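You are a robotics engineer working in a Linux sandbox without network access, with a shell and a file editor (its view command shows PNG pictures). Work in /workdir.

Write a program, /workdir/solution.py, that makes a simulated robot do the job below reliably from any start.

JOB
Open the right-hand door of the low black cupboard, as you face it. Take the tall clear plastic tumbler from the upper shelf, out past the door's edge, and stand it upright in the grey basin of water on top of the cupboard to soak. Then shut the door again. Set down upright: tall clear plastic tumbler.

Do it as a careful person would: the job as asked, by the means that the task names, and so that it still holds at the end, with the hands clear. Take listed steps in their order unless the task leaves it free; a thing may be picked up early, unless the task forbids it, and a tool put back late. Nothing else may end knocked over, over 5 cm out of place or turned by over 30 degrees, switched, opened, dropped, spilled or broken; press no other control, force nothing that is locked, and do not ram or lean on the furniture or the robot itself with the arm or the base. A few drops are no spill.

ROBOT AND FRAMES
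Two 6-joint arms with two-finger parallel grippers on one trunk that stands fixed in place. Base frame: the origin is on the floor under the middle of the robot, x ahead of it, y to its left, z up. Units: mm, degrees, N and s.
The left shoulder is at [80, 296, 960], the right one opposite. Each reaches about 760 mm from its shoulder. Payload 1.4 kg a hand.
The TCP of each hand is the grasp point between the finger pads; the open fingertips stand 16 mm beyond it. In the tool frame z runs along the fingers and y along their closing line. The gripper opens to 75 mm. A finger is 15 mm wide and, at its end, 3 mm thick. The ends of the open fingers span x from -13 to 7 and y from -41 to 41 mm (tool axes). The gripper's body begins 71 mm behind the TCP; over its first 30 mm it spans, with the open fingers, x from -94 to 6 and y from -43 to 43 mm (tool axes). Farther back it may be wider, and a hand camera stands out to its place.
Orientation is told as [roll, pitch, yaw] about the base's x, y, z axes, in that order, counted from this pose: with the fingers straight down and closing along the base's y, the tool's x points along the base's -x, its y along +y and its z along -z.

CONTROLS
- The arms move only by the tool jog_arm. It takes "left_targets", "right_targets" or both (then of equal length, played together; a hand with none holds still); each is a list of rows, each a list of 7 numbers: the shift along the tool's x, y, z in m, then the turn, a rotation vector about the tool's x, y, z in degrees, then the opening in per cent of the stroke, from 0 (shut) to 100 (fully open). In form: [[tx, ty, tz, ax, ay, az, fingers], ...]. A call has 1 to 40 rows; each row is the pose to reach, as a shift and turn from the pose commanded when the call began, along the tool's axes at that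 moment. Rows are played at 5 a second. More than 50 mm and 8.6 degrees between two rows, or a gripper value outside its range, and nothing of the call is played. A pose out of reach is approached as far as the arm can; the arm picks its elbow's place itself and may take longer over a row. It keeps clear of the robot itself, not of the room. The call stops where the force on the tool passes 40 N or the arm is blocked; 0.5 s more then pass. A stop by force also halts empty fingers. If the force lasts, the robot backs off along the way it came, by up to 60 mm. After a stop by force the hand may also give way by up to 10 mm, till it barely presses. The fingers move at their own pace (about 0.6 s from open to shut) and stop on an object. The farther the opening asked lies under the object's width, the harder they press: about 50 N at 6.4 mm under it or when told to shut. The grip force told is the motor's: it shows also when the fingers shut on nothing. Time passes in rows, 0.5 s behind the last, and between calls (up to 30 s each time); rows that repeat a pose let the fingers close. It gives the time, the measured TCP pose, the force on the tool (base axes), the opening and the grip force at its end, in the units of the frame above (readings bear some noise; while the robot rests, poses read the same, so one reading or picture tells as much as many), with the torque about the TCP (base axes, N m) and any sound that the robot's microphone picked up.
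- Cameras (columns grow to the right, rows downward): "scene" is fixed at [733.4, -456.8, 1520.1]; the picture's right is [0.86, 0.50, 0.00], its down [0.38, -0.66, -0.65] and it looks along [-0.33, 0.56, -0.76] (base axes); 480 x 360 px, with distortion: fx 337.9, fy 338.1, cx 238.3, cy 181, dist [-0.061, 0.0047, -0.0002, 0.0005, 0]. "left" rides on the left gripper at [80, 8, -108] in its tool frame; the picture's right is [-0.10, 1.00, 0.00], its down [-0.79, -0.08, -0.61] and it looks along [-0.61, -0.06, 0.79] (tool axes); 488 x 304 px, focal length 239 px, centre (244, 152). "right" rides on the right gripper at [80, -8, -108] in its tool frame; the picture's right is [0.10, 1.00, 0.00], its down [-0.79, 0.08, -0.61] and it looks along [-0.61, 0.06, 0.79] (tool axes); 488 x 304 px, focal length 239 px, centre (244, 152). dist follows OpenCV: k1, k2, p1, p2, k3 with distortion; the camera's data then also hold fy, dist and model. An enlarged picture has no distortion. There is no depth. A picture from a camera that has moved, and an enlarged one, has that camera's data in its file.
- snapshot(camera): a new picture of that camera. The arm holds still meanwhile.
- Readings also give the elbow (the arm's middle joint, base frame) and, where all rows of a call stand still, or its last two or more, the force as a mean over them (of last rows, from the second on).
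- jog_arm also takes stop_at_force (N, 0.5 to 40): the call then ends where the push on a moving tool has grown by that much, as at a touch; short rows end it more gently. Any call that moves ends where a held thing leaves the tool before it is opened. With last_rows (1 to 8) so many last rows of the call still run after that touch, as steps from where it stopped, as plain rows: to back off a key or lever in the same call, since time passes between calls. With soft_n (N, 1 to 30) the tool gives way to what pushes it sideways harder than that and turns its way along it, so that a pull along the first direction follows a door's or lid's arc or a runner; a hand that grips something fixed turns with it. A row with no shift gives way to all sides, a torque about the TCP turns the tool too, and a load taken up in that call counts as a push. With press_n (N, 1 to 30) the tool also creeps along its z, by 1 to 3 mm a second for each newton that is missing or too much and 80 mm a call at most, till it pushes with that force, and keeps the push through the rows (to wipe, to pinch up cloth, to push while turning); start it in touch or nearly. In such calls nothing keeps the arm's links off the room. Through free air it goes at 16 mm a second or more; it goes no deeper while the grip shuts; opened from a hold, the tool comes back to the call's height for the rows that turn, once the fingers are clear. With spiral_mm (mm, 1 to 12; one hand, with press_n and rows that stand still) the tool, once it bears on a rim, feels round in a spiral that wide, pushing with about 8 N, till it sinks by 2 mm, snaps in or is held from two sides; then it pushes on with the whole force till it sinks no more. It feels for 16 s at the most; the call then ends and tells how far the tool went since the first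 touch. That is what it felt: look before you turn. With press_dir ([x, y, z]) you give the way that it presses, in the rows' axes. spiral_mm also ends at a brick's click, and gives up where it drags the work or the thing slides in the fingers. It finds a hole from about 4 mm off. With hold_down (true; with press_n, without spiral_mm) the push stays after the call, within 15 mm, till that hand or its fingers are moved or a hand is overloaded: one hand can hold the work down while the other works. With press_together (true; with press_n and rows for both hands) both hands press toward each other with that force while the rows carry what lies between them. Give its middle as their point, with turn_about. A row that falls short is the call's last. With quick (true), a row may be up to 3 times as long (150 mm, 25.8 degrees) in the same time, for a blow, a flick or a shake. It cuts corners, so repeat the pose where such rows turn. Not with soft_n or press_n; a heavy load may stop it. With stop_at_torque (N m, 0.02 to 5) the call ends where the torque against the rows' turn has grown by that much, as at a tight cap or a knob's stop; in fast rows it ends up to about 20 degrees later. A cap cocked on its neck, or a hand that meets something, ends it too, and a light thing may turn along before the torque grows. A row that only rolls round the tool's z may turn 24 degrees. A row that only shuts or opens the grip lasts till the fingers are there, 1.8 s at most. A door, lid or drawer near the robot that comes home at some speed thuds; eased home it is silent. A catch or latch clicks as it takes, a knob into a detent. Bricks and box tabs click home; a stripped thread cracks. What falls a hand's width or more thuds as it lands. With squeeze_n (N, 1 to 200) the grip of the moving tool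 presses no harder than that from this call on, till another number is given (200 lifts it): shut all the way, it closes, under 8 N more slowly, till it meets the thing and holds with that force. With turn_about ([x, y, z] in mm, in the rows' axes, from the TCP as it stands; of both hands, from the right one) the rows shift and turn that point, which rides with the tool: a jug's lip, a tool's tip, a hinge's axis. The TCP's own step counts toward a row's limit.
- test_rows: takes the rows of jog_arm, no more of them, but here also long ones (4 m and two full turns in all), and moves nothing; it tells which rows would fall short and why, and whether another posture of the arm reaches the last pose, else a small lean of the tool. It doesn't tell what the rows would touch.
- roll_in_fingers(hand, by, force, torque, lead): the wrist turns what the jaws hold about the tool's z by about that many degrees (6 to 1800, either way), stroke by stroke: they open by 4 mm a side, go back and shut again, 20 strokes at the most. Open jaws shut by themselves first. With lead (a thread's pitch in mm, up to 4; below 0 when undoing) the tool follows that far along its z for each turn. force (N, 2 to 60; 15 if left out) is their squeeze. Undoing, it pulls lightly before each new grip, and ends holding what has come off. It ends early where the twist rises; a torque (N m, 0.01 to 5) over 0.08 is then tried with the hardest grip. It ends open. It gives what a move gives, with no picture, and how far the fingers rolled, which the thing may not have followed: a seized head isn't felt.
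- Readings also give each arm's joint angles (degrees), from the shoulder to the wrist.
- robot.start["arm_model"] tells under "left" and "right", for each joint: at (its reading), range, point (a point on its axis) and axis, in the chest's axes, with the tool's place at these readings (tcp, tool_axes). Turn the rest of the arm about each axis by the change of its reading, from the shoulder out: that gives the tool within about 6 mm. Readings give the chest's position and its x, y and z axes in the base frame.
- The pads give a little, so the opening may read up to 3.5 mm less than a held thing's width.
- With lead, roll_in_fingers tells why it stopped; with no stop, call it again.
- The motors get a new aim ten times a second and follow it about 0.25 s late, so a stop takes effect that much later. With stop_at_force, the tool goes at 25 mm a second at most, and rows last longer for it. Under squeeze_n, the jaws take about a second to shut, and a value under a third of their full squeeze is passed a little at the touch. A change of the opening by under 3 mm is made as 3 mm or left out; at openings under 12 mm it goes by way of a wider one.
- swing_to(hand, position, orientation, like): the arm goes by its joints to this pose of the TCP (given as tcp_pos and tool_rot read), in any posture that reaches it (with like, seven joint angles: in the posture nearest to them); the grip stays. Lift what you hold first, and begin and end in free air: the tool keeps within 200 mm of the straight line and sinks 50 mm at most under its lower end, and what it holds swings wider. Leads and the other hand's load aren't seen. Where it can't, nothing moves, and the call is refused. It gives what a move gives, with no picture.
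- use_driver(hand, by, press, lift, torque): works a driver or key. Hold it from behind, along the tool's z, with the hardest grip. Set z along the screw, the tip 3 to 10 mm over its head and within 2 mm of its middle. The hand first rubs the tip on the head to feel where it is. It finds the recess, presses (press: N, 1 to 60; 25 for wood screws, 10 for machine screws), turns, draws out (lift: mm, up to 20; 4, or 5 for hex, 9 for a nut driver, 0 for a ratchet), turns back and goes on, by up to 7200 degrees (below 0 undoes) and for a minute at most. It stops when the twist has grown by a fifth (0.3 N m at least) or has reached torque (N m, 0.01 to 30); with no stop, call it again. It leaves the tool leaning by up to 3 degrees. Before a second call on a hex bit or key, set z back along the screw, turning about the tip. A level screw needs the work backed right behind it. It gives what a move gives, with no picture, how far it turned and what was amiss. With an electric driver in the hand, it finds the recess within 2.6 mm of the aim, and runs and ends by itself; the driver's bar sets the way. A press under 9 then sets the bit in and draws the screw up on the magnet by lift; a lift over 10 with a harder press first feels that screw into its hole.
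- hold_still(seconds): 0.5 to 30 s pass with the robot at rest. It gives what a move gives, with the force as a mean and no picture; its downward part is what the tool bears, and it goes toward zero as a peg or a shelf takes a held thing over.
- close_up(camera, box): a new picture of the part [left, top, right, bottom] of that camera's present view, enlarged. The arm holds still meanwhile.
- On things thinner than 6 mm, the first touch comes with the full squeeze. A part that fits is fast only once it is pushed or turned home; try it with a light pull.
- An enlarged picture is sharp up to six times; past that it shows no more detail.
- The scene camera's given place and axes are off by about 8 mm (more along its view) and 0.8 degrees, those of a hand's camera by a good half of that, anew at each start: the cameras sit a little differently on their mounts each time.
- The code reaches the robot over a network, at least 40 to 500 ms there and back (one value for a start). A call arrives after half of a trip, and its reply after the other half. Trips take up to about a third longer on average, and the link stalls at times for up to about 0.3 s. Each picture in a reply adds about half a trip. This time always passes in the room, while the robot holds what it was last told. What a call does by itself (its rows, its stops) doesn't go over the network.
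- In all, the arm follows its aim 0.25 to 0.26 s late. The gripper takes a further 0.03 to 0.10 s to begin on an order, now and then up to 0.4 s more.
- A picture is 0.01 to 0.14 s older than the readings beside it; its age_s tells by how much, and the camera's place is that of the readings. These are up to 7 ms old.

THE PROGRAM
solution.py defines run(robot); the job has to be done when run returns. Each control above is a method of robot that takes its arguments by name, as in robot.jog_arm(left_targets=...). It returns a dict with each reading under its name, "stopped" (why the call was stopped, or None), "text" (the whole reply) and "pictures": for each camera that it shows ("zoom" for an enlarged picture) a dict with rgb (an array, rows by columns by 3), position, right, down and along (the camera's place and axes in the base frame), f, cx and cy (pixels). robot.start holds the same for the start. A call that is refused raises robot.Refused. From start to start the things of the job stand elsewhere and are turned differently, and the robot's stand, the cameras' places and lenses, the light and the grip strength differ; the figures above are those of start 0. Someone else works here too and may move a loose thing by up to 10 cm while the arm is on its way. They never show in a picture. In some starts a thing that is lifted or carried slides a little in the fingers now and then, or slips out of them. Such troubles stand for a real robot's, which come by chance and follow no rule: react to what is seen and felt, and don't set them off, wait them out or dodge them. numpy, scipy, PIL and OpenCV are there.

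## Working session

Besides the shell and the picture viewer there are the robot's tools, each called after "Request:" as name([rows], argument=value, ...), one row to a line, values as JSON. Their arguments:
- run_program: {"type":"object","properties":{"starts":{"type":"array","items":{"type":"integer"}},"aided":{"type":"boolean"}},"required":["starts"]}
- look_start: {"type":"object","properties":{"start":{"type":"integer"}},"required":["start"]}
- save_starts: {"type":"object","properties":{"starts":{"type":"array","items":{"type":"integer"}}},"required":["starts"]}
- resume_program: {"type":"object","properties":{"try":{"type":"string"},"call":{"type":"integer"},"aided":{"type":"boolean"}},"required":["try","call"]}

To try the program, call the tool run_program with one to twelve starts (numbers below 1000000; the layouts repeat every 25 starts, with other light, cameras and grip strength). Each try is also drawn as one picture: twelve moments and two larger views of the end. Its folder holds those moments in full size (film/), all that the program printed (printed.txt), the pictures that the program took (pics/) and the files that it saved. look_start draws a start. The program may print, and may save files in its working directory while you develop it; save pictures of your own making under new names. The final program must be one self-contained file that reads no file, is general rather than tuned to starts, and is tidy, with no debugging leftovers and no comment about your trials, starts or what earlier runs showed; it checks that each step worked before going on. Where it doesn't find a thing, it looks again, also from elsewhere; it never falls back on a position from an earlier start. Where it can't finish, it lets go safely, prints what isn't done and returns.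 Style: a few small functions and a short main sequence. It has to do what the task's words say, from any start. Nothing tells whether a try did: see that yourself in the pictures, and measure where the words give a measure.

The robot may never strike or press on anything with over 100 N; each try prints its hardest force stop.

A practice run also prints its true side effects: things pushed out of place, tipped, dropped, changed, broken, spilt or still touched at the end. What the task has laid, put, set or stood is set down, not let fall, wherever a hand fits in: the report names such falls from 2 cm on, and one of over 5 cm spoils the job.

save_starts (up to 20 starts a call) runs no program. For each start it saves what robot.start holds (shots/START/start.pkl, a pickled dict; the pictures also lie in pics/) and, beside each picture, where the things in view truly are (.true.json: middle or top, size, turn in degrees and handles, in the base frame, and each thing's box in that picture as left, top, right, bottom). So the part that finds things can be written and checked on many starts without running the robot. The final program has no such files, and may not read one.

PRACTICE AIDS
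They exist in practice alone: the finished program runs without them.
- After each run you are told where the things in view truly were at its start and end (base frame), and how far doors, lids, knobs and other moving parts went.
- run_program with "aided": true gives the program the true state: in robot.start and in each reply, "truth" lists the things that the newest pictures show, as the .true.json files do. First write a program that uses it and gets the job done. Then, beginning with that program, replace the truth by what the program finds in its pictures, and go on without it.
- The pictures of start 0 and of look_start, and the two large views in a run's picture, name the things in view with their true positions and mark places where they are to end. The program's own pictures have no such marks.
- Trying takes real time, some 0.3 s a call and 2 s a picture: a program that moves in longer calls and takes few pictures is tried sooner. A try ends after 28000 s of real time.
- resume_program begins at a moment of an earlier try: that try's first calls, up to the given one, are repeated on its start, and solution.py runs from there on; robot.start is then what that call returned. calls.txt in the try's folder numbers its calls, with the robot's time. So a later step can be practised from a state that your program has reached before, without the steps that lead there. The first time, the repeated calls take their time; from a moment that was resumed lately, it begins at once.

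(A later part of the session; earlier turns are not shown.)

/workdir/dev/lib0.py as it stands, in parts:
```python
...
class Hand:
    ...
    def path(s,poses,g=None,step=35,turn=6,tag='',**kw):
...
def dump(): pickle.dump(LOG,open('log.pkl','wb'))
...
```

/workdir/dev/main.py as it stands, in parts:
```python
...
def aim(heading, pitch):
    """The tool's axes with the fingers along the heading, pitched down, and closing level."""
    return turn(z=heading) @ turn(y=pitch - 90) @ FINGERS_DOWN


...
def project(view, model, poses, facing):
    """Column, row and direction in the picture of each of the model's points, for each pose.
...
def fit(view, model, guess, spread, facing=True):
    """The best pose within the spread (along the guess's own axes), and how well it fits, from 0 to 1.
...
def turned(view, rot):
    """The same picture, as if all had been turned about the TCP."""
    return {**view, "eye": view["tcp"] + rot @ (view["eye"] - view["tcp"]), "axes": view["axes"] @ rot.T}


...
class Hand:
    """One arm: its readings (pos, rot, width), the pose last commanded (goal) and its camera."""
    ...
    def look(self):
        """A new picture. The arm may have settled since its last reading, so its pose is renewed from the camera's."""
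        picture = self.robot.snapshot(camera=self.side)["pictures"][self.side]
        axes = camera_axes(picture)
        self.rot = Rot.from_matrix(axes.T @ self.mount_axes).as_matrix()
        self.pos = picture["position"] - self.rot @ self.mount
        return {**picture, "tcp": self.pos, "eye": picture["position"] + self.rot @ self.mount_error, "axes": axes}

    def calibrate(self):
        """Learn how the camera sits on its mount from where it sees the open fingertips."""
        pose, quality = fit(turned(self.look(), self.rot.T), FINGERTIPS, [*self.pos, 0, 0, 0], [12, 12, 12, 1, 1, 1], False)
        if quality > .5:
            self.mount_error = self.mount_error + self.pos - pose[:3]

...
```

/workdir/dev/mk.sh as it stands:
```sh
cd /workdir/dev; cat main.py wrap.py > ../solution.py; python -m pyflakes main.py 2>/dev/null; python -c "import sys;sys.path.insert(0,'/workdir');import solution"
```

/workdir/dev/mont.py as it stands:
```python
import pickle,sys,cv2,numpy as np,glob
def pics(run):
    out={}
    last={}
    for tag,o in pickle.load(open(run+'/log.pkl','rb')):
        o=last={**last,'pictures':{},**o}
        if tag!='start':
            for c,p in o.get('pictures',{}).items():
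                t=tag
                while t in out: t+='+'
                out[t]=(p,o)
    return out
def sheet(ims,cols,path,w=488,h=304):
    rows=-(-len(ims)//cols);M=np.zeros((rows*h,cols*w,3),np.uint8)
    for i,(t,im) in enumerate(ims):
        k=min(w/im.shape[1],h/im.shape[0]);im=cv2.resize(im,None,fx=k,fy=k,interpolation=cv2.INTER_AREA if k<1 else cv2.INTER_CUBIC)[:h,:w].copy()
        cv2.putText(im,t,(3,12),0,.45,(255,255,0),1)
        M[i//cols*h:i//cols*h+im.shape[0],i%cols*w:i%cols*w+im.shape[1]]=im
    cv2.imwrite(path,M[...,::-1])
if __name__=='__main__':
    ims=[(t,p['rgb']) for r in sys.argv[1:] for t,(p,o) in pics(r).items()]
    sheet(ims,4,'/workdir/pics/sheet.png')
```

Request:
run_program(starts=[300,301,302,303,304,305,306,307,308,309,310,311])

```text
start 300: the program ran to its end; ended at 141 s after 94 calls; force stops 0; side effects: none; picture: runs/034_start300/film.png
truly, at the start (base frame, mm): right black cupboard door middle [499.0, 188.0, 441.0], turned to 0.0 degrees (shut 0.0, open 108.0); carton front flap middle [397.0, 466.0, 998.0], turned to -0.0 degrees (shut 0.0, open 200.0); carton right flap middle [467.0, 433.0, 994.0], turned to -0.0 degrees (shut 0.0, open 200.0); spares carton middle [431.0, 488.0, 896.0], turned -57.0 degrees; carton back flap middle [465.0, 510.0, 998.0], turned to -0.0 degrees (shut 0.0, open 200.0)
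truly, at the end (base frame, mm): right black cupboard door middle [499.0, 188.0, 441.0], turned to 0.0 degrees (shut 0.0, open 108.0); tall tumbler middle [736.0, 310.0, 874.0], turned -54.0 degrees; water basin top [731.0, 311.0, 804.0], turned 156.0 degrees; carton front flap middle [397.0, 466.0, 998.0], turned to -0.0 degrees (shut 0.0, open 200.0); carton right flap middle [467.0, 433.0, 994.0], turned to -0.0 degrees (shut 0.0, open 200.0); carton back flap middle [465.0, 510.0, 998.0], turned to -0.0 degrees (shut 0.0, open 200.0); spares carton middle [431.0, 488.0, 896.0], turned -57.0 degrees; left black cupboard door middle [217.0, 470.0, 441.0], turned to 0.0 degrees (shut 0.0, open 108.0)
truly, parts that move: right black cupboard door turns from 0 (shut) to 108 (open) degrees: 0 at the start, 0 to 89.2 on the way, 0 at the end; carton front flap turns from 0 (shut) to 200 (open) degrees: -0 at the start, -0 to -0 on the way, -0 at the end; carton right flap turns from 0 (shut) to 200 (open) degrees: -0 at the start, -0 to -0 on the way, -0 at the end; carton back flap turns from 0 (shut) to 200 (open) degrees: -0 at the start, -0 to -0 on the way, -0 at the end; left black cupboard door turns from 0 (shut) to 108 (open) degrees: 0 at the start, 0 to 0 on the way, 0 at the end

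start 301: the program ran to its end; ended at 144 s after 85 calls; force stops 0; side effects: none; picture: runs/034_start301/film.png
truly, at the start (base frame, mm): right black cupboard door middle [534.0, 224.0, 441.0], turned to 0.0 degrees (shut 0.0, open 108.0); water basin top [646.0, 352.0, 804.0], turned 167.0 degrees; carton front flap middle [432.0, 501.0, 998.0], turned to -0.0 degrees (shut 0.0, open 200.0); carton right flap middle [502.0, 469.0, 994.0], turned to -0.0 degrees (shut 0.0, open 200.0); spares carton middle [466.0, 523.0, 896.0], turned -57.0 degrees; carton back flap middle [501.0, 546.0, 998.0], turned to -0.0 degrees (shut 0.0, open 200.0); water basin middle [646.0, 352.0, 829.0], turned 167.0 degrees
truly, at the end (base frame, mm): right black cupboard door middle [534.0, 224.0, 441.0], turned to 0.0 degrees (shut 0.0, open 108.0); tall tumbler middle [653.0, 351.0, 874.0], turned -49.0 degrees; water basin top [646.0, 352.0, 804.0], turned 167.0 degrees; carton front flap middle [432.0, 501.0, 998.0], turned to -0.0 degrees (shut 0.0, open 200.0); carton right flap middle [502.0, 469.0, 994.0], turned to -0.0 degrees (shut 0.0, open 200.0); carton back flap middle [501.0, 546.0, 998.0], turned to -0.0 degrees (shut 0.0, open 200.0); spares carton middle [466.0, 523.0, 896.0], turned -57.0 degrees; water basin middle [646.0, 352.0, 829.0], turned 167.0 degrees; left black cupboard door middle [252.0, 506.0, 441.0], turned to 0.0 degrees (shut 0.0, open 108.0)
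truly, parts that move: right black cupboard door turns from 0 (shut) to 108 (open) degrees: 0 at the start, 0 to 89.4 on the way, 0 at the end; carton front flap turns from 0 (shut) to 200 (open) degrees: -0 at the start, -0 to -0 on the way, -0 at the end; carton right flap turns from 0 (shut) to 200 (open) degrees: -0 at the start, -0 to -0 on the way, -0 at the end; carton back flap turns from 0 (shut) to 200 (open) degrees: -0 at the start, -0 to -0 on the way, -0 at the end; left black cupboard door turns from 0 (shut) to 108 (open) degrees: 0 at the start, 0 to 0 on the way, 0 at the end

start 302: the program ran to its end; ended at 133 s after 86 calls; force stops 0; side effects: none; picture: runs/034_start302/film.png
truly, at the start (base frame, mm): right black cupboard door middle [499.0, 189.0, 441.0], turned to 0.0 degrees (shut 0.0, open 108.0); water basin top [654.0, 239.0, 804.0], turned -18.0 degrees; carton front flap middle [397.0, 466.0, 998.0], turned to -0.0 degrees (shut 0.0, open 200.0); carton right flap middle [467.0, 434.0, 994.0], turned to -0.0 degrees (shut 0.0, open 200.0); spares carton middle [431.0, 488.0, 896.0], turned -57.0 degrees; carton back flap middle [465.0, 510.0, 998.0], turned to -0.0 degrees (shut 0.0, open 200.0); water basin middle [654.0, 239.0, 829.0], turned -18.0 degrees
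truly, at the end (base frame, mm): right black cupboard door middle [498.0, 189.0, 441.0], turned to 0.0 degrees (shut 0.0, open 108.0); tall tumbler middle [659.0, 219.0, 874.0], turned -61.0 degrees; water basin top [654.0, 239.0, 804.0], turned -18.0 degrees; carton front flap middle [397.0, 466.0, 998.0], turned to -0.0 degrees (shut 0.0, open 200.0); carton right flap middle [467.0, 434.0, 994.0], turned to -0.0 degrees (shut 0.0, open 200.0); carton back flap middle [465.0, 510.0, 998.0], turned to -0.0 degrees (shut 0.0, open 200.0); spares carton middle [431.0, 488.0, 896.0], turned -57.0 degrees; water basin middle [654.0, 239.0, 829.0], turned -18.0 degrees; left black cupboard door middle [217.0, 470.0, 441.0], turned to 0.0 degrees (shut 0.0, open 108.0)
truly, parts that move: right black cupboard door turns from 0 (shut) to 108 (open) degrees: 0 at the start, 0 to 87.3 on the way, 0 at the end; carton front flap turns from 0 (shut) to 200 (open) degrees: -0 at the start, -0 to -0 on the way, -0 at the end; carton right flap turns from 0 (shut) to 200 (open) degrees: -0 at the start, -0 to -0 on the way, -0 at the end; carton back flap turns from 0 (shut) to 200 (open) degrees: -0 at the start, -0 to -0 on the way, -0 at the end; left black cupboard door turns from 0 (shut) to 108 (open) degrees: 0 at the start, 0 to 0 on the way, 0 at the end

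start 303: the program ran to its end; ended at 146 s after 97 calls; force stops 0; side effects: none; picture: runs/034_start303/film.png
truly, at the start (base frame, mm): right black cupboard door middle [569.0, 118.0, 441.0], turned to 0.0 degrees (shut 0.0, open 108.0); water basin top [669.0, 221.0, 804.0], turned -132.0 degrees; carton front flap middle [468.0, 395.0, 998.0], turned to -0.0 degrees (shut 0.0, open 200.0); carton right flap middle [537.0, 363.0, 994.0], turned to -0.0 degrees (shut 0.0, open 200.0); spares carton middle [502.0, 417.0, 896.0], turned -57.0 degrees; carton back flap middle [536.0, 439.0, 998.0], turned to -0.0 degrees (shut 0.0, open 200.0); water basin middle [669.0, 221.0, 829.0], turned -132.0 degrees
truly, at the end (base frame, mm): right black cupboard door middle [569.0, 118.0, 441.0], turned to 0.0 degrees (shut 0.0, open 108.0); tall tumbler middle [660.0, 218.0, 874.0], turned -53.0 degrees; water basin top [669.0, 221.0, 804.0], turned -132.0 degrees; carton front flap middle [468.0, 395.0, 998.0], turned to -0.0 degrees (shut 0.0, open 200.0); carton right flap middle [537.0, 363.0, 994.0], turned to -0.0 degrees (shut 0.0, open 200.0); carton back flap middle [536.0, 439.0, 998.0], turned to -0.0 degrees (shut 0.0, open 200.0); spares carton middle [502.0, 417.0, 896.0], turned -57.0 degrees; water basin middle [669.0, 221.0, 829.0], turned -132.0 degrees; left black cupboard door middle [287.0, 400.0, 441.0], turned to 0.0 degrees (shut 0.0, open 108.0)
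truly, parts that move: right black cupboard door turns from 0 (shut) to 108 (open) degrees: 0 at the start, 0 to 90.7 on the way, 0 at the end; carton front flap turns from 0 (shut) to 200 (open) degrees: -0 at the start, -0 to -0 on the way, -0 at the end; carton right flap turns from 0 (shut) to 200 (open) degrees: -0 at the start, -0 to -0 on the way, -0 at the end; carton back flap turns from 0 (shut) to 200 (open) degrees: -0 at the start, -0 to -0 on the way, -0 at the end; carton left flap turns from 0 (shut) to 200 (open) degrees: -0 at the start, -0 to -0 on the way, -0 at the end; left black cupboard door turns from 0 (shut) to 108 (open) degrees: 0 at the start, 0 to 0 on the way, 0 at the end

start 304: the program ran to its end; ended at 116 s after 85 calls; force stops 0; side effects: none; picture: runs/034_start304/film.png
truly, at the start (base frame, mm): right black cupboard door middle [569.0, 189.0, 441.0], turned to 0.0 degrees (shut 0.0, open 108.0); water basin top [736.0, 360.0, 804.0], turned 102.0 degrees; carton front flap middle [468.0, 466.0, 998.0], turned to -0.0 degrees (shut 0.0, open 200.0); carton right flap middle [537.0, 434.0, 994.0], turned to -0.0 degrees (shut 0.0, open 200.0); spares carton middle [502.0, 488.0, 896.0], turned -57.0 degrees; carton back flap middle [536.0, 510.0, 998.0], turned to -0.0 degrees (shut 0.0, open 200.0)
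truly, at the end (base frame, mm): right black cupboard door middle [569.0, 189.0, 441.0], turned to 0.0 degrees (shut 0.0, open 108.0); tall tumbler middle [737.0, 359.0, 874.0], turned 52.0 degrees; water basin top [736.0, 360.0, 804.0], turned 102.0 degrees; carton front flap middle [468.0, 466.0, 998.0], turned to -0.0 degrees (shut 0.0, open 200.0); carton right flap middle [537.0, 434.0, 994.0], turned to -0.0 degrees (shut 0.0, open 200.0); carton back flap middle [536.0, 510.0, 998.0], turned to -0.0 degrees (shut 0.0, open 200.0); spares carton middle [502.0, 488.0, 896.0], turned -57.0 degrees; left black cupboard door middle [287.0, 470.0, 441.0], turned to 0.0 degrees (shut 0.0, open 108.0)
truly, parts that move: right black cupboard door turns from 0 (shut) to 108 (open) degrees: 0 at the start, 0 to 88.1 on the way, 0 at the end; carton front flap turns from 0 (shut) to 200 (open) degrees: -0 at the start, -0 to -0 on the way, -0 at the end; carton right flap turns from 0 (shut) to 200 (open) degrees: -0 at the start, -0 to -0 on the way, -0 at the end; carton back flap turns from 0 (shut) to 200 (open) degrees: -0 at the start, -0 to -0 on the way, -0 at the end; left black cupboard door turns from 0 (shut) to 108 (open) degrees: 0 at the start, 0 to 0 on the way, 0 at the end

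start 305: the program ran to its end; ended at 136 s after 92 calls; force stops 0; side effects: none; picture: runs/034_start305/film.png
truly, at the start (base frame, mm): right black cupboard door middle [499.0, 188.0, 441.0], turned to 0.0 degrees (shut 0.0, open 108.0); water basin top [707.0, 294.0, 804.0], turned -56.0 degrees; carton right flap middle [467.0, 433.0, 994.0], turned to -0.0 degrees (shut 0.0, open 200.0); carton front flap middle [397.0, 466.0, 998.0], turned to -0.0 degrees (shut 0.0, open 200.0); spares carton middle [431.0, 488.0, 896.0], turned -57.0 degrees; carton back flap middle [465.0, 510.0, 998.0], turned to -0.0 degrees (shut 0.0, open 200.0); water basin middle [707.0, 294.0, 829.0], turned -56.0 degrees
truly, at the end (base frame, mm): right black cupboard door middle [499.0, 188.0, 441.0], turned to 0.0 degrees (shut 0.0, open 108.0); tall tumbler middle [712.0, 278.0, 874.0], turned -60.0 degrees; water basin top [707.0, 294.0, 804.0], turned -56.0 degrees; carton front flap middle [397.0, 466.0, 998.0], turned to -0.0 degrees (shut 0.0, open 200.0); carton right flap middle [467.0, 433.0, 994.0], turned to -0.0 degrees (shut 0.0, open 200.0); carton back flap middle [465.0, 510.0, 998.0], turned to -0.0 degrees (shut 0.0, open 200.0); spares carton middle [431.0, 488.0, 896.0], turned -57.0 degrees; left black cupboard door middle [217.0, 470.0, 441.0], turned to 0.0 degrees (shut 0.0, open 108.0)
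truly, parts that move: right black cupboard door turns from 0 (shut) to 108 (open) degrees: 0 at the start, 0 to 89.2 on the way, 0 at the end; carton right flap turns from 0 (shut) to 200 (open) degrees: -0 at the start, -0 to -0 on the way, -0 at the end; carton front flap turns from 0 (shut) to 200 (open) degrees: -0 at the start, -0 to -0 on the way, -0 at the end; carton back flap turns from 0 (shut) to 200 (open) degrees: -0 at the start, -0 to -0 on the way, -0 at the end; left black cupboard door turns from 0 (shut) to 108 (open) degrees: 0 at the start, 0 to 0 on the way, 0 at the end

start 306: the program ran to its end; ended at 130 s after 83 calls; force stops 0; side effects: none; picture: runs/034_start306/film.png
truly, at the start (base frame, mm): right black cupboard door middle [569.0, 118.0, 441.0], turned to 0.0 degrees (shut 0.0, open 108.0); water basin top [787.0, 245.0, 804.0], turned 28.0 degrees; carton front flap middle [468.0, 395.0, 998.0], turned to -0.0 degrees (shut 0.0, open 200.0); carton right flap middle [537.0, 363.0, 994.0], turned to -0.0 degrees (shut 0.0, open 200.0); spares carton middle [502.0, 417.0, 896.0], turned -57.0 degrees; carton back flap middle [536.0, 439.0, 998.0], turned to -0.0 degrees (shut 0.0, open 200.0)
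truly, at the end (base frame, mm): right black cupboard door middle [569.0, 118.0, 441.0], turned to 0.0 degrees (shut 0.0, open 108.0); tall tumbler middle [791.0, 242.0, 874.0], turned -86.0 degrees; water basin top [787.0, 245.0, 804.0], turned 28.0 degrees; carton front flap middle [468.0, 395.0, 998.0], turned to -0.0 degrees (shut 0.0, open 200.0); carton right flap middle [537.0, 363.0, 994.0], turned to -0.0 degrees (shut 0.0, open 200.0); carton back flap middle [536.0, 439.0, 998.0], turned to -0.0 degrees (shut 0.0, open 200.0); spares carton middle [502.0, 417.0, 896.0], turned -57.0 degrees; left black cupboard door middle [287.0, 400.0, 441.0], turned to 0.0 degrees (shut 0.0, open 108.0)
truly, parts that move: right black cupboard door turns from 0 (shut) to 108 (open) degrees: 0 at the start, 0 to 89.3 on the way, 0 at the end; carton front flap turns from 0 (shut) to 200 (open) degrees: -0 at the start, -0 to -0 on the way, -0 at the end; carton right flap turns from 0 (shut) to 200 (open) degrees: -0 at the start, -0 to -0 on the way, -0 at the end; carton back flap turns from 0 (shut) to 200 (open) degrees: -0 at the start, -0 to -0 on the way, -0 at the end; left black cupboard door turns from 0 (shut) to 108 (open) degrees: 0 at the start, 0 to 0 on the way, 0 at the end

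start 307: the program ran to its end; ended at 132 s after 87 calls; force stops 0; side effects: none; picture: runs/034_start307/film.png
truly, at the start (base frame, mm): right black cupboard door middle [499.0, 188.0, 441.0], turned to 0.0 degrees (shut 0.0, open 108.0); water basin top [628.0, 238.0, 804.0], turned -126.0 degrees; carton front flap middle [397.0, 466.0, 998.0], turned to -0.0 degrees (shut 0.0, open 200.0); carton right flap middle [467.0, 433.0, 994.0], turned to -0.0 degrees (shut 0.0, open 200.0); spares carton middle [431.0, 488.0, 896.0], turned -57.0 degrees; carton back flap middle [465.0, 510.0, 998.0], turned to -0.0 degrees (shut 0.0, open 200.0); water basin middle [628.0, 238.0, 829.0], turned -126.0 degrees
truly, at the end (base frame, mm): right black cupboard door middle [499.0, 188.0, 441.0], turned to 0.0 degrees (shut 0.0, open 108.0); tall tumbler middle [625.0, 237.0, 874.0], turned -87.0 degrees; water basin top [628.0, 238.0, 804.0], turned -126.0 degrees; carton front flap middle [397.0, 466.0, 998.0], turned to -0.0 degrees (shut 0.0, open 200.0); carton right flap middle [467.0, 433.0, 994.0], turned to -0.0 degrees (shut 0.0, open 200.0); carton back flap middle [465.0, 510.0, 998.0], turned to -0.0 degrees (shut 0.0, open 200.0); spares carton middle [431.0, 488.0, 896.0], turned -57.0 degrees; water basin middle [628.0, 238.0, 829.0], turned -126.0 degrees; left black cupboard door middle [217.0, 470.0, 441.0], turned to 0.0 degrees (shut 0.0, open 108.0)
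truly, parts that move: right black cupboard door turns from 0 (shut) to 108 (open) degrees: 0 at the start, 0 to 90 on the way, 0 at the end; carton front flap turns from 0 (shut) to 200 (open) degrees: -0 at the start, -0 to -0 on the way, -0 at the end; carton right flap turns from 0 (shut) to 200 (open) degrees: -0 at the start, -0 to -0 on the way, -0 at the end; carton back flap turns from 0 (shut) to 200 (open) degrees: -0 at the start, -0 to -0 on the way, -0 at the end; left black cupboard door turns from 0 (shut) to 108 (open) degrees: 0 at the start, 0 to 0 on the way, 0 at the end

start 308: the program ran to its end; ended at 130 s after 86 calls; force stops 0; side effects: none; picture: runs/034_start308/film.png
truly, at the start (base frame, mm): right black cupboard door middle [463.0, 224.0, 441.0], turned to 0.0 degrees (shut 0.0, open 108.0); water basin top [584.0, 351.0, 804.0], turned 68.0 degrees; carton front flap middle [362.0, 501.0, 998.0], turned to -0.0 degrees (shut 0.0, open 200.0); carton right flap middle [431.0, 469.0, 994.0], turned to -0.0 degrees (shut 0.0, open 200.0); spares carton middle [396.0, 523.0, 896.0], turned -57.0 degrees; carton back flap middle [430.0, 546.0, 998.0], turned to -0.0 degrees (shut 0.0, open 200.0); water basin middle [584.0, 351.0, 829.0], turned 68.0 degrees
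truly, at the end (base frame, mm): right black cupboard door middle [463.0, 224.0, 441.0], turned to 0.0 degrees (shut 0.0, open 108.0); tall tumbler middle [578.0, 347.0, 874.0], turned 94.0 degrees; water basin top [584.0, 351.0, 804.0], turned 68.0 degrees; carton right flap middle [431.0, 469.0, 994.0], turned to -0.0 degrees (shut 0.0, open 200.0); carton front flap middle [362.0, 501.0, 998.0], turned to -0.0 degrees (shut 0.0, open 200.0); carton back flap middle [430.0, 546.0, 998.0], turned to -0.0 degrees (shut 0.0, open 200.0); spares carton middle [396.0, 523.0, 896.0], turned -57.0 degrees; water basin middle [584.0, 351.0, 829.0], turned 68.0 degrees; left black cupboard door middle [181.0, 506.0, 441.0], turned to 0.0 degrees (shut 0.0, open 108.0)
truly, parts that move: right black cupboard door turns from 0 (shut) to 108 (open) degrees: 0 at the start, 0 to 90.4 on the way, 0 at the end; carton front flap turns from 0 (shut) to 200 (open) degrees: -0 at the start, -0 to -0 on the way, -0 at the end; carton right flap turns from 0 (shut) to 200 (open) degrees: -0 at the start, -0 to -0 on the way, -0 at the end; carton back flap turns from 0 (shut) to 200 (open) degrees: -0 at the start, -0 to -0 on the way, -0 at the end; left black cupboard door turns from 0 (shut) to 108 (open) degrees: 0 at the start, 0 to 0 on the way, 0 at the end

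start 309: the program crashed; ended at 96 s after 74 calls; force stops 0; side effects: tall glass is still touched; cupboard door2 is still touched; picture: runs/034_start309/film.png
truly, at the start (base frame, mm): right black cupboard door middle [569.0, 118.0, 441.0], turned to 0.0 degrees (shut 0.0, open 108.0); carton front flap middle [468.0, 395.0, 998.0], turned to -0.0 degrees (shut 0.0, open 200.0); carton right flap middle [537.0, 363.0, 994.0], turned to -0.0 degrees (shut 0.0, open 200.0); spares carton middle [502.0, 417.0, 896.0], turned -57.0 degrees; carton back flap middle [536.0, 439.0, 998.0], turned to -0.0 degrees (shut 0.0, open 200.0)
truly, at the end (base frame, mm): right black cupboard door middle [554.0, -160.0, 441.0], turned to 88.6 degrees (shut 0.0, open 108.0); tall tumbler middle [761.0, 236.0, 911.0], turned -72.0 degrees; water basin middle [780.0, 234.0, 829.0], turned 21.0 degrees; carton back flap middle [536.0, 439.0, 998.0], turned to -0.0 degrees (shut 0.0, open 200.0); spares carton middle [502.0, 417.0, 896.0], turned -57.0 degrees; carton front flap middle [468.0, 395.0, 998.0], turned to -0.0 degrees (shut 0.0, open 200.0); paper cup middle [643.0, 255.0, 505.0], turned -68.0 degrees
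truly, parts that move: right black cupboard door turns from 0 (shut) to 108 (open) degrees: 0 at the start, 0 to 88.6 on the way, 88.6 at the end; carton front flap turns from 0 (shut) to 200 (open) degrees: -0 at the start, -0 to -0 on the way, -0 at the end; carton right flap turns from 0 (shut) to 200 (open) degrees: -0 at the start, -0 to -0 on the way, -0 at the end; carton back flap turns from 0 (shut) to 200 (open) degrees: -0 at the start, -0 to -0 on the way, -0 at the end; left black cupboard door turns from 0 (shut) to 108 (open) degrees: 0 at the start, 0 to 0 on the way, 0 at the end
Traceback (most recent call last):
  File "solution.py", line 654, in run
    soak_tumbler(left, cupboard)
    ~~~~~~~~~~~~^^^^^^^^^^^^^^^^
  File "solution.py", line 635, in soak_tumbler
    basin = stand_in_basin(hand, cupboard, pitch)
  File "solution.py", line 602, in stand_in_basin
    set_down(hand, floor, level, heading, pitch)
    ~~~~~~~~^^^^^^^^^^^^^^^^^^^^^^^^^^^^^^^^^^^^
  File "solution.py", line 582, in set_down
    lower_until_it_stands(hand, floor + stem, level @ rot)
    ~~~~~~~~~~~~~~~~~~~~~^^^^^^^^^^^^^^^^^^^^^^^^^^^^^^^^^
  File "solution.py", line 574, in lower_until_it_stands
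    if abs(heights[-1] - stand[2]) > 25:
           ~~~~~~~^^^^
IndexError: list index out of range

start 310: the program ran to its end; ended at 135 s after 92 calls; force stops 0; side effects: none; picture: runs/034_start310/film.png
truly, at the start (base frame, mm): right black cupboard door middle [499.0, 188.0, 441.0], turned to 0.0 degrees (shut 0.0, open 108.0); water basin top [697.0, 235.0, 804.0], turned 168.0 degrees; carton front flap middle [397.0, 466.0, 998.0], turned to -0.0 degrees (shut 0.0, open 200.0); carton right flap middle [467.0, 433.0, 994.0], turned to -0.0 degrees (shut 0.0, open 200.0); spares carton middle [431.0, 488.0, 896.0], turned -57.0 degrees; carton back flap middle [465.0, 510.0, 998.0], turned to -0.0 degrees (shut 0.0, open 200.0); water basin middle [697.0, 235.0, 829.0], turned 168.0 degrees
truly, at the end (base frame, mm): right black cupboard door middle [499.0, 188.0, 441.0], turned to 0.0 degrees (shut 0.0, open 108.0); tall tumbler middle [698.0, 241.0, 874.0], turned -72.0 degrees; water basin top [697.0, 235.0, 804.0], turned 168.0 degrees; carton front flap middle [397.0, 466.0, 998.0], turned to -0.0 degrees (shut 0.0, open 200.0); carton right flap middle [467.0, 433.0, 994.0], turned to -0.0 degrees (shut 0.0, open 200.0); carton back flap middle [465.0, 510.0, 998.0], turned to -0.0 degrees (shut 0.0, open 200.0); spares carton middle [431.0, 488.0, 896.0], turned -57.0 degrees; left black cupboard door middle [217.0, 470.0, 441.0], turned to 0.0 degrees (shut 0.0, open 108.0); water basin middle [697.0, 235.0, 829.0], turned 168.0 degrees
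truly, parts that move: right black cupboard door turns from 0 (shut) to 108 (open) degrees: 0 at the start, 0 to 88.6 on the way, 0 at the end; carton front flap turns from 0 (shut) to 200 (open) degrees: -0 at the start, -0 to -0 on the way, -0 at the end; carton right flap turns from 0 (shut) to 200 (open) degrees: -0 at the start, -0 to -0 on the way, -0 at the end; carton back flap turns from 0 (shut) to 200 (open) degrees: -0 at the start, -0 to -0 on the way, -0 at the end; left black cupboard door turns from 0 (shut) to 108 (open) degrees: 0 at the start, 0 to 0 on the way, 0 at the end

start 311: the program ran to its end; ended at 146 s after 88 calls; force stops 0; side effects: none; picture: runs/034_start311/film.png
truly, at the start (base frame, mm): right black cupboard door middle [499.0, 259.0, 441.0], turned to 0.0 degrees (shut 0.0, open 108.0); water basin top [675.0, 417.0, 804.0], turned -5.0 degrees; carton right flap middle [467.0, 504.0, 994.0], turned to -0.0 degrees (shut 0.0, open 200.0); carton front flap middle [397.0, 537.0, 998.0], turned to -0.0 degrees (shut 0.0, open 200.0); spares carton middle [431.0, 559.0, 896.0], turned -57.0 degrees; carton back flap middle [465.0, 581.0, 998.0], turned to -0.0 degrees (shut 0.0, open 200.0); water basin middle [675.0, 417.0, 829.0], turned -5.0 degrees
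truly, at the end (base frame, mm): right black cupboard door middle [499.0, 259.0, 441.0], turned to 0.0 degrees (shut 0.0, open 108.0); tall tumbler middle [670.0, 423.0, 874.0], turned -41.0 degrees; water basin top [675.0, 417.0, 804.0], turned -5.0 degrees; carton right flap middle [467.0, 504.0, 994.0], turned to -0.0 degrees (shut 0.0, open 200.0); carton front flap middle [397.0, 537.0, 998.0], turned to -0.0 degrees (shut 0.0, open 200.0); carton back flap middle [465.0, 581.0, 998.0], turned to -0.0 degrees (shut 0.0, open 200.0); spares carton middle [431.0, 559.0, 896.0], turned -57.0 degrees; left black cupboard door middle [217.0, 541.0, 441.0], turned to 0.0 degrees (shut 0.0, open 108.0); water basin middle [675.0, 417.0, 829.0], turned -5.0 degrees
truly, parts that move: right black cupboard door turns from 0 (shut) to 108 (open) degrees: 0 at the start, 0 to 90.3 on the way, 0 at the end; carton right flap turns from 0 (shut) to 200 (open) degrees: -0 at the start, -0 to -0 on the way, -0 at the end; carton front flap turns from 0 (shut) to 200 (open) degrees: -0 at the start, -0 to -0 on the way, -0 at the end; carton back flap turns from 0 (shut) to 200 (open) degrees: -0 at the start, -0 to -0 on the way, -0 at the end; left black cupboard door turns from 0 (shut) to 108 (open) degrees: 0 at the start, 0 to 0 on the way, 0 at the end
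```

```bash
cd /workdir && tail -n 36 runs/034_start309/calls.txt | cut -c1-200; ls runs/034_start309/pics | grep png | tail -8; ls runs/034_start309; for s in 300 303 305 310; do echo $s; grep -n snapshot runs/034_start$s/calls.txt | tail -7 | cut -c1-60| tr '\n' ';'; echo; done
```

```text
39 57.1 s jog_arm
40 58.6 s jog_arm
41 59.5 s jog_arm
42 62.5 s jog_arm
43 66.9 s jog_arm
44 69.9 s jog_arm
45 69.9 s snapshot
46 70.7 s snapshot
47 73.5 s jog_arm
48 75.1 s jog_arm
49 75.2 s snapshot
50 76.6 s jog_arm
51 77.3 s jog_arm
52 78.2 s jog_arm
53 79.0 s jog_arm
54 79.8 s jog_arm
55 80.5 s jog_arm
56 81.3 s jog_arm
57 82.1 s jog_arm
58 82.8 s jog_arm
59 83.7 s jog_arm
60 84.5 s jog_arm
61 85.3 s jog_arm
62 86.0 s jog_arm
63 86.8 s jog_arm
64 87.6 s jog_arm
65 88.5 s jog_arm
66 89.3 s jog_arm
67 90.1 s jog_arm
68 90.9 s jog_arm
69 91.6 s jog_arm
70 92.4 s jog_arm
71 93.2 s jog_arm
72 93.2 s snapshot
73 95.5 s jog_arm
74 96.3 s jog_arm
039_left.png
041_left.png
044_left.png
046_left.png
055_left.png
056_left.png
060_left.png
086_left.png
calls.txt
film
film.png
pics
printed.txt
solution.py
300
38:38 59.1 s snapshot;45:45 75.1 s snapshot;46:46 76.0 s snapshot;49:49 81.8 s snapshot;71:71 102.5 s snapshot;79:79 111.2 s snapshot;84:84 119.3 s snapshot;
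303
38:38 59.4 s snapshot;45:45 75.9 s snapshot;46:46 76.8 s snapshot;49:49 83.4 s snapshot;70:70 103.5 s snapshot;79:79 113.3 s snapshot;84:84 121.7 s snapshot;
305
38:38 57.9 s snapshot;45:45 74.2 s snapshot;46:46 75.2 s snapshot;49:49 80.8 s snapshot;67:67 97.1 s snapshot;76:76 106.0 s snapshot;81:81 113.8 s snapshot;
310
38:38 57.9 s snapshot;45:45 73.8 s snapshot;46:46 74.7 s snapshot;49:49 80.8 s snapshot;67:67 96.4 s snapshot;76:76 105.3 s snapshot;81:81 113.1 s snapshot;
```

View /workdir/runs/034_start309/film.png

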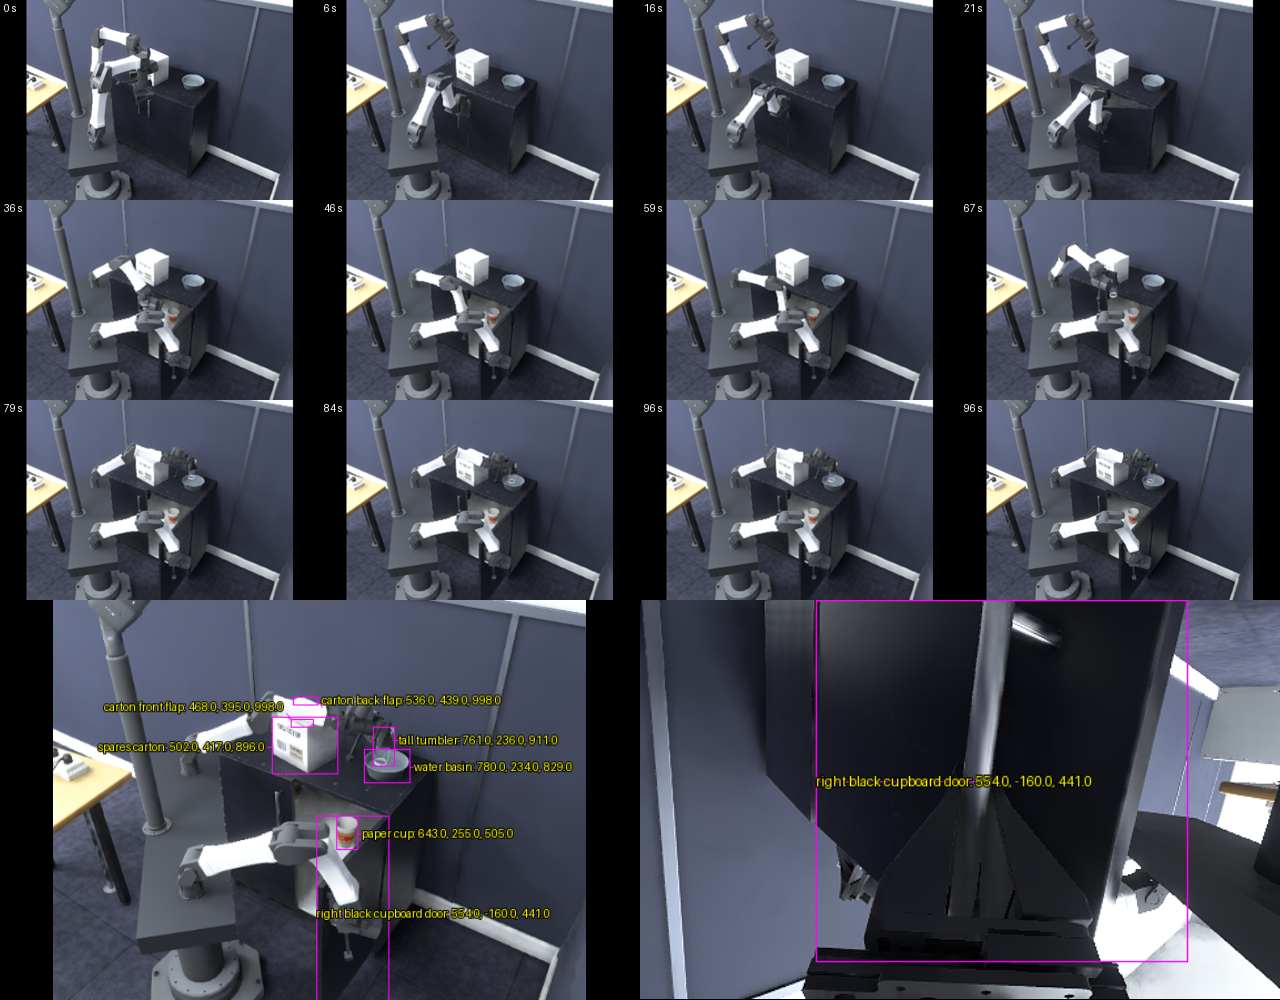

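```bash
cd /workdir && sh dev/mk.sh; python - <<'E'
import cv2,numpy as np,glob,sys
sys.path.insert(0,'dev')
from mont import sheet
ims=[]
for s in (300,303,305,309,310):
    fs=sorted(glob.glob(f'runs/034_start{s}/pics/*left.png'))
    i=[k for k,f in enumerate(fs) if int(f.split('/')[-1][:3])>=56][0]
    for f in fs[i:i+4]:
        ims.append((f'{s} '+f.split('/')[-1],cv2.resize(cv2.imread(f)[...,::-1],None,fx=2,fy=2)))
    while len(ims)%4: ims.append(('',ims[-1][1]*0))
sheet(ims,4,'/workdir/pics/sheet.png')
E
```

```text
(no output)
```

View /workdir/pics/sheet.png

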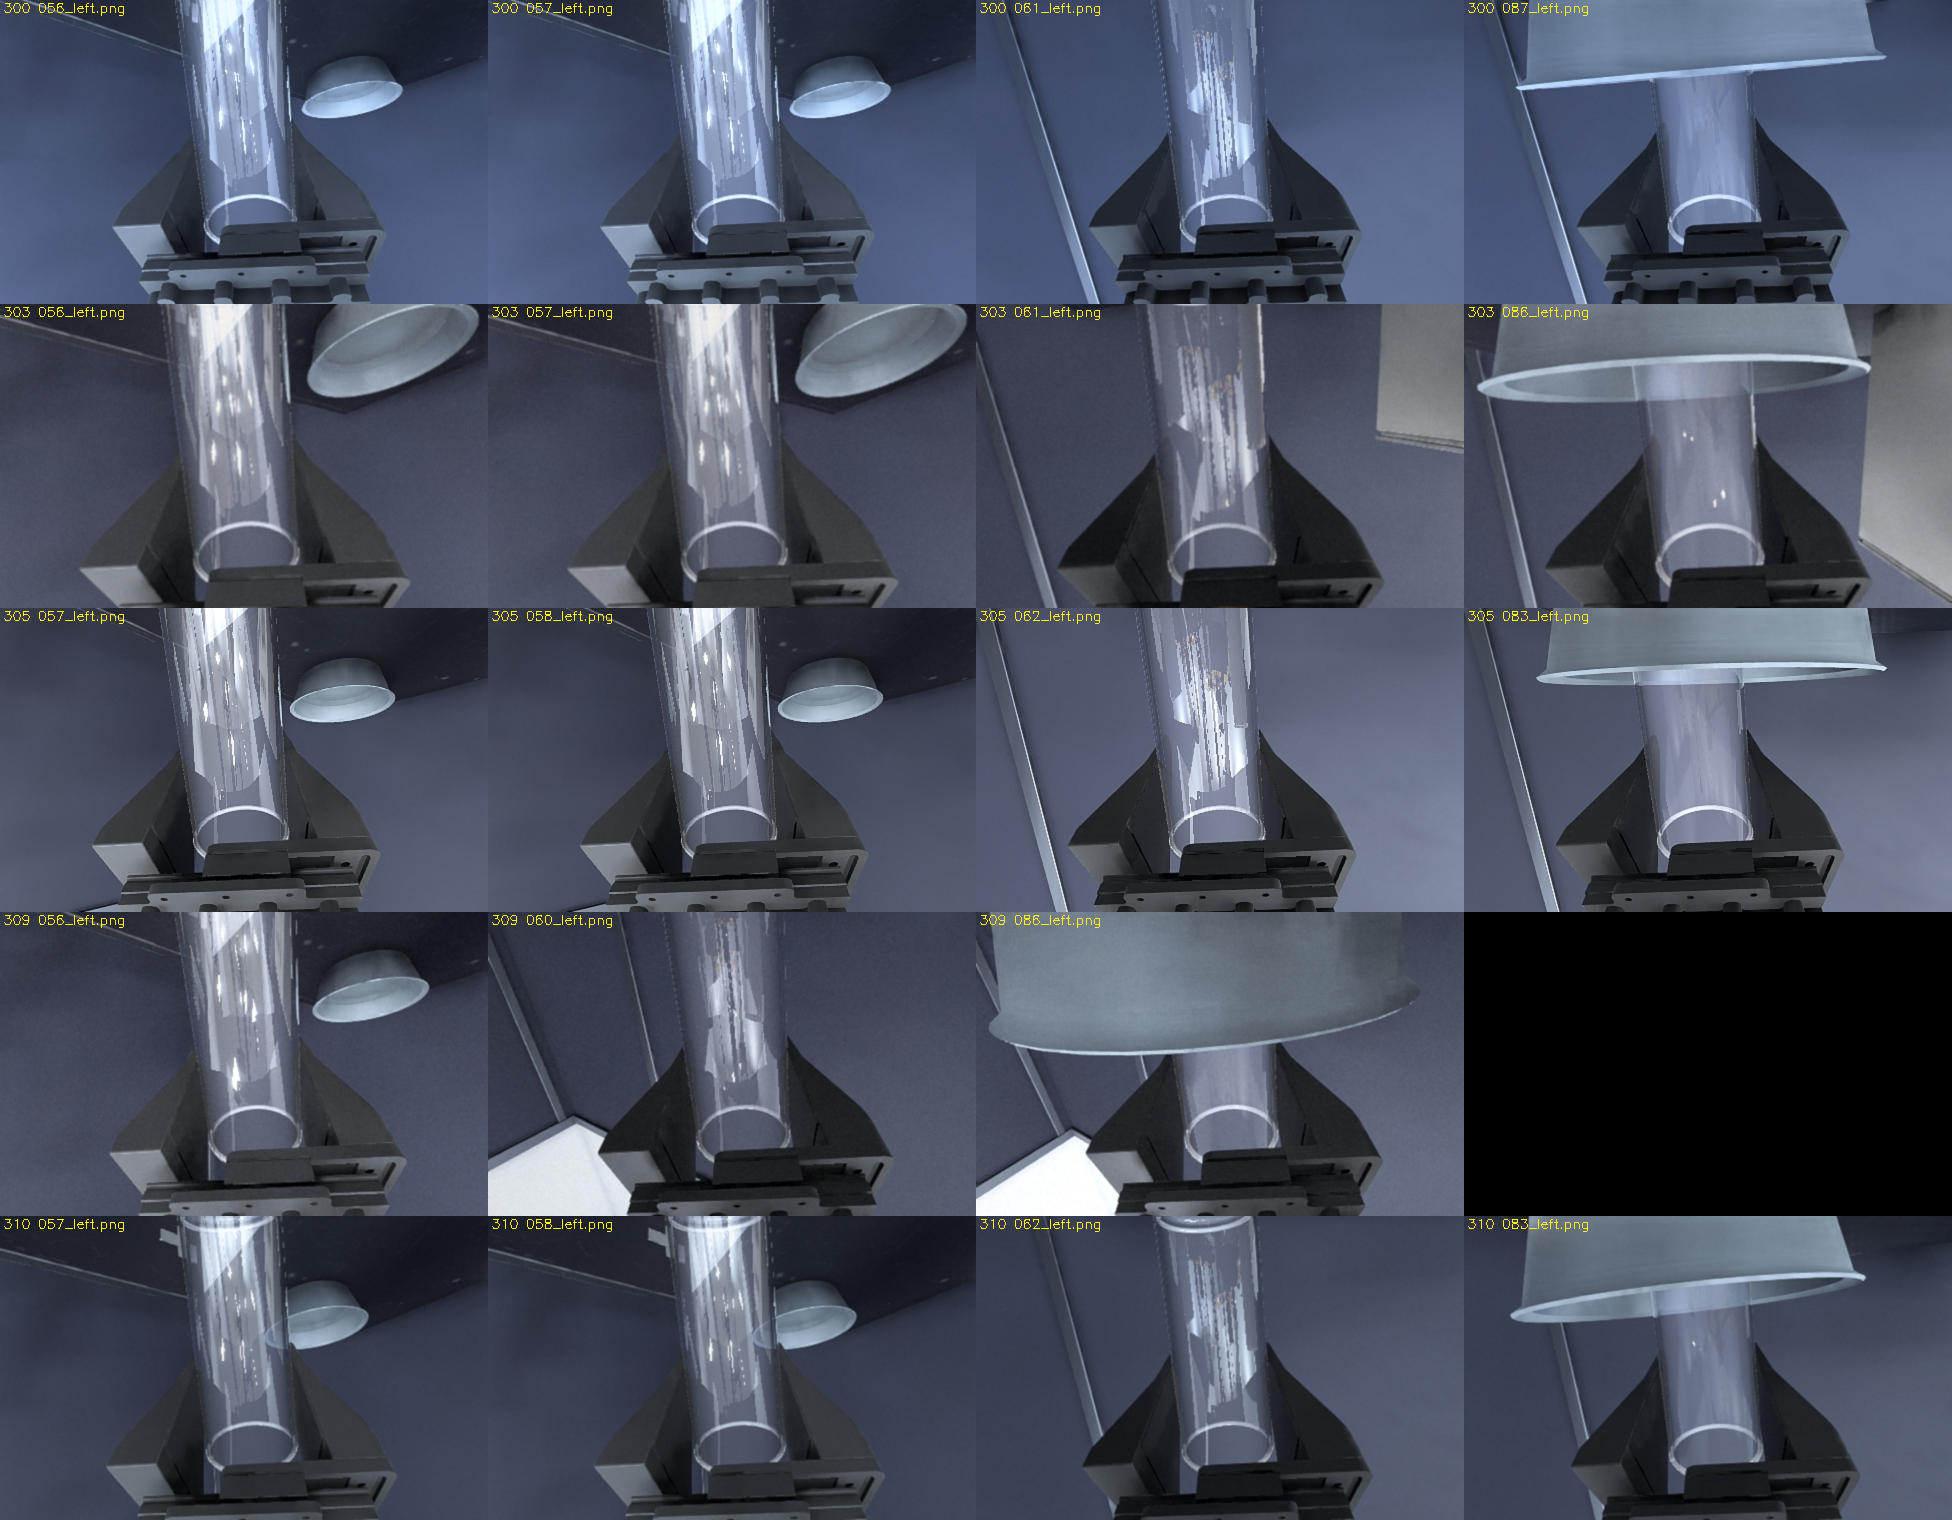

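Request:
save_starts(starts=[300,301,302,303,304,305,306,307,308,309,310,311])

```text
shots/300: start.pkl, pics/000_scene.true.json, pics/000_right.true.json, pics/000_left.true.json
shots/301: start.pkl, pics/000_scene.true.json, pics/000_right.true.json, pics/000_left.true.json
shots/302: start.pkl, pics/000_scene.true.json, pics/000_right.true.json, pics/000_left.true.json
shots/303: start.pkl, pics/000_scene.true.json, pics/000_right.true.json, pics/000_left.true.json
shots/304: start.pkl, pics/000_scene.true.json, pics/000_right.true.json, pics/000_left.true.json
shots/305: start.pkl, pics/000_scene.true.json, pics/000_right.true.json, pics/000_left.true.json
shots/306: start.pkl, pics/000_scene.true.json, pics/000_right.true.json, pics/000_left.true.json
shots/307: start.pkl, pics/000_scene.true.json, pics/000_right.true.json, pics/000_left.true.json
shots/308: start.pkl, pics/000_scene.true.json, pics/000_right.true.json, pics/000_left.true.json
shots/309: start.pkl, pics/000_scene.true.json, pics/000_right.true.json, pics/000_left.true.json
shots/310: start.pkl, pics/000_scene.true.json, pics/000_right.true.json, pics/000_left.true.json
shots/311: start.pkl, pics/000_scene.true.json, pics/000_right.true.json, pics/000_left.true.json
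```

```bash
cd /workdir/dev && cat > t50.py <<'E'
import pickle,glob,json,cv2,numpy as np,sys
import main as M
from multiprocessing import Pool
class R:
    def __init__(s,st): s.start=st
    def snapshot(s,camera): return {'pictures':{camera:s.pic}}
def load(f):
    d={k:(np.array(v) if isinstance(v,list) else v) for k,v in json.load(open(f[:-4]+'.json')).items()};d['rgb']=cv2.imread(f)[...,::-1].copy();return d
def job(s):
    r=R(pickle.load(open(f'/workdir/shots/{s}/start.pkl','rb')));h=M.Hand(r,'left');h.width=54
    fs=sorted(glob.glob(f'/workdir/runs/034_start{s}/pics/*left.png'))[1:]
    r.pic=load(fs[1]);h.calibrate()
    P=[load(f) for f in fs]
    i=[k for k,p in enumerate(P) if k>3 and p['position'][2]>800][0]
    out=[];pitch=None
    held=P[i+1:] if s==309 else P[i+1:-1]
    r.pic=P[i-1];h.look();pitch=round(-np.degrees(np.arcsin(h.rot[2,2]))/4)*4
    for p in held:
        r.pic=p;view=M.turned(h.look(),M.aim(0,pitch)@h.rot.T)
        pose,q=M.fit(view,M.TUMBLER,[*h.pos-[3,0,M.GRIP_Z+22],0,0,0],[15,3,35,0,3,22])
        out.append(dict(view=view,pose=pose,q=q,pos=h.pos.copy(),pitch=pitch))
    return s,out
if __name__=='__main__':
    np.set_printoptions(suppress=True,linewidth=200)
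    res=Pool(6).map(job,range(300,312));pickle.dump(res,open('t50.pkl','wb'))
    for s,out in res:
        print(s,out[0]['pitch'],' | '.join('z%.0f q%.2f %s %s'%(o['pos'][2],o['q'],(o['pos']-o['pose'][:3]).round().astype(int),o['pose'][4:].round().astype(int)) for o in out))
E
python t50.py
```

```text
300 20 z977 q0.46 [ 0 -1 89] [-1  3] | z984 q0.38 [ 8  0 88] [-1 -4] | z890 q0.36 [ 9  0 88] [-1 -3] | z891 q0.35 [ 9  0 88] [ 0 -3]
301 16 z978 q0.49 [ 8 -1 89] [-1  4] | z992 q0.39 [ 9  0 88] [0 2] | z904 q0.36 [ 8  0 88] [1 5]
302 20 z978 q0.42 [ 9  0 90] [0 2] | z992 q0.37 [ 8  1 90] [1 2] | z905 q0.35 [ 8  1 88] [0 0]
303 24 z979 q0.50 [ 9  0 87] [ 0 -1] | z984 q0.42 [-1  0 84] [-1  3] | z891 q0.40 [11  0 86] [-1 -2] | z891 q0.37 [12  0 87] [ 0 -2]
304 20 z978 q0.44 [ 8  0 91] [0 1] | z980 q0.38 [ 5  2 88] [ 0 -2] | z896 q0.35 [10  0 90] [ 0 -3]
305 20 z977 q0.42 [ 3 -1 93] [0 5] | z963 q0.36 [-6  1 90] [0 6] | z884 q0.35 [ 7  1 92] [0 0] | z884 q0.33 [ 8  1 91] [ 0 -1]
306 16 z977 q0.44 [ 8  0 89] [ 0 -1] | z985 q0.40 [ 9  0 89] [ 0 -2] | z902 q0.36 [ 7  0 89] [0 0]
307 24 z977 q0.52 [ 16   0 119] [0 4] | z1019 q0.51 [ 16   0 119] [0 3] | z926 q0.53 [ 16   0 119] [0 4]
308 16 z976 q0.55 [-3  0 90] [1 0] | z987 q0.38 [-3  0 88] [ 1 -2] | z897 q0.40 [-3  0 89] [ 1 -2]
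309 16 z979 q0.46 [ 7  0 91] [-1 -1] | z987 q0.40 [ 9  0 91] [ 0 -3] | z887 q0.47 [ -2  -1 144] [ 1 18]
310 24 z978 q0.40 [ 0  0 89] [0 0] | z985 q0.40 [-1  1 90] [1 1] | z902 q0.33 [ 2  0 89] [0 0] | z903 q0.33 [ 4  0 87] [ 0 -3]
311 20 z977 q0.48 [ 9  0 93] [0 1] | z985 q0.34 [13  0 92] [0 4] | z886 q0.34 [14  1 91] [0 4]
```

```bash
cd /workdir/dev && cat > t51.py <<'E'
import pickle,cv2,numpy as np
import main as M
res=dict(pickle.load(open('t50.pkl','rb')))
def draw(o,pose,model=M.TUMBLER):
    v=o['view'];im=cv2.resize((255*(v['rgb']/255.)**.7).astype(np.uint8),None,fx=3,fy=3,interpolation=cv2.INTER_CUBIC)
    c,r,a=M.project(v,model,pose[None],True)
    for x,y,m in zip(c[0],r[0],model):
        if abs(x)<2000 and abs(y)<2000: cv2.circle(im,(int((x+.5)*3),int((y+.5)*3)),2,[(0,255,0),(255,0,0),(0,200,255),(255,0,255)][int(m[6])],-1)
    return im[:,480:1000]
ims=[]
for s in (303,305):
    o=res[s][1];g=res[s][2];good=np.r_[o['pos']-(g['pos']-g['pose'][:3]),g['pose'][3:]]
    ims+=[draw(o,o['pose']),draw(o,good)]
cv2.imwrite('/workdir/pics/sheet.png',np.hstack(ims)[...,::-1])
E
python t51.py
```

```text
(no output)
```

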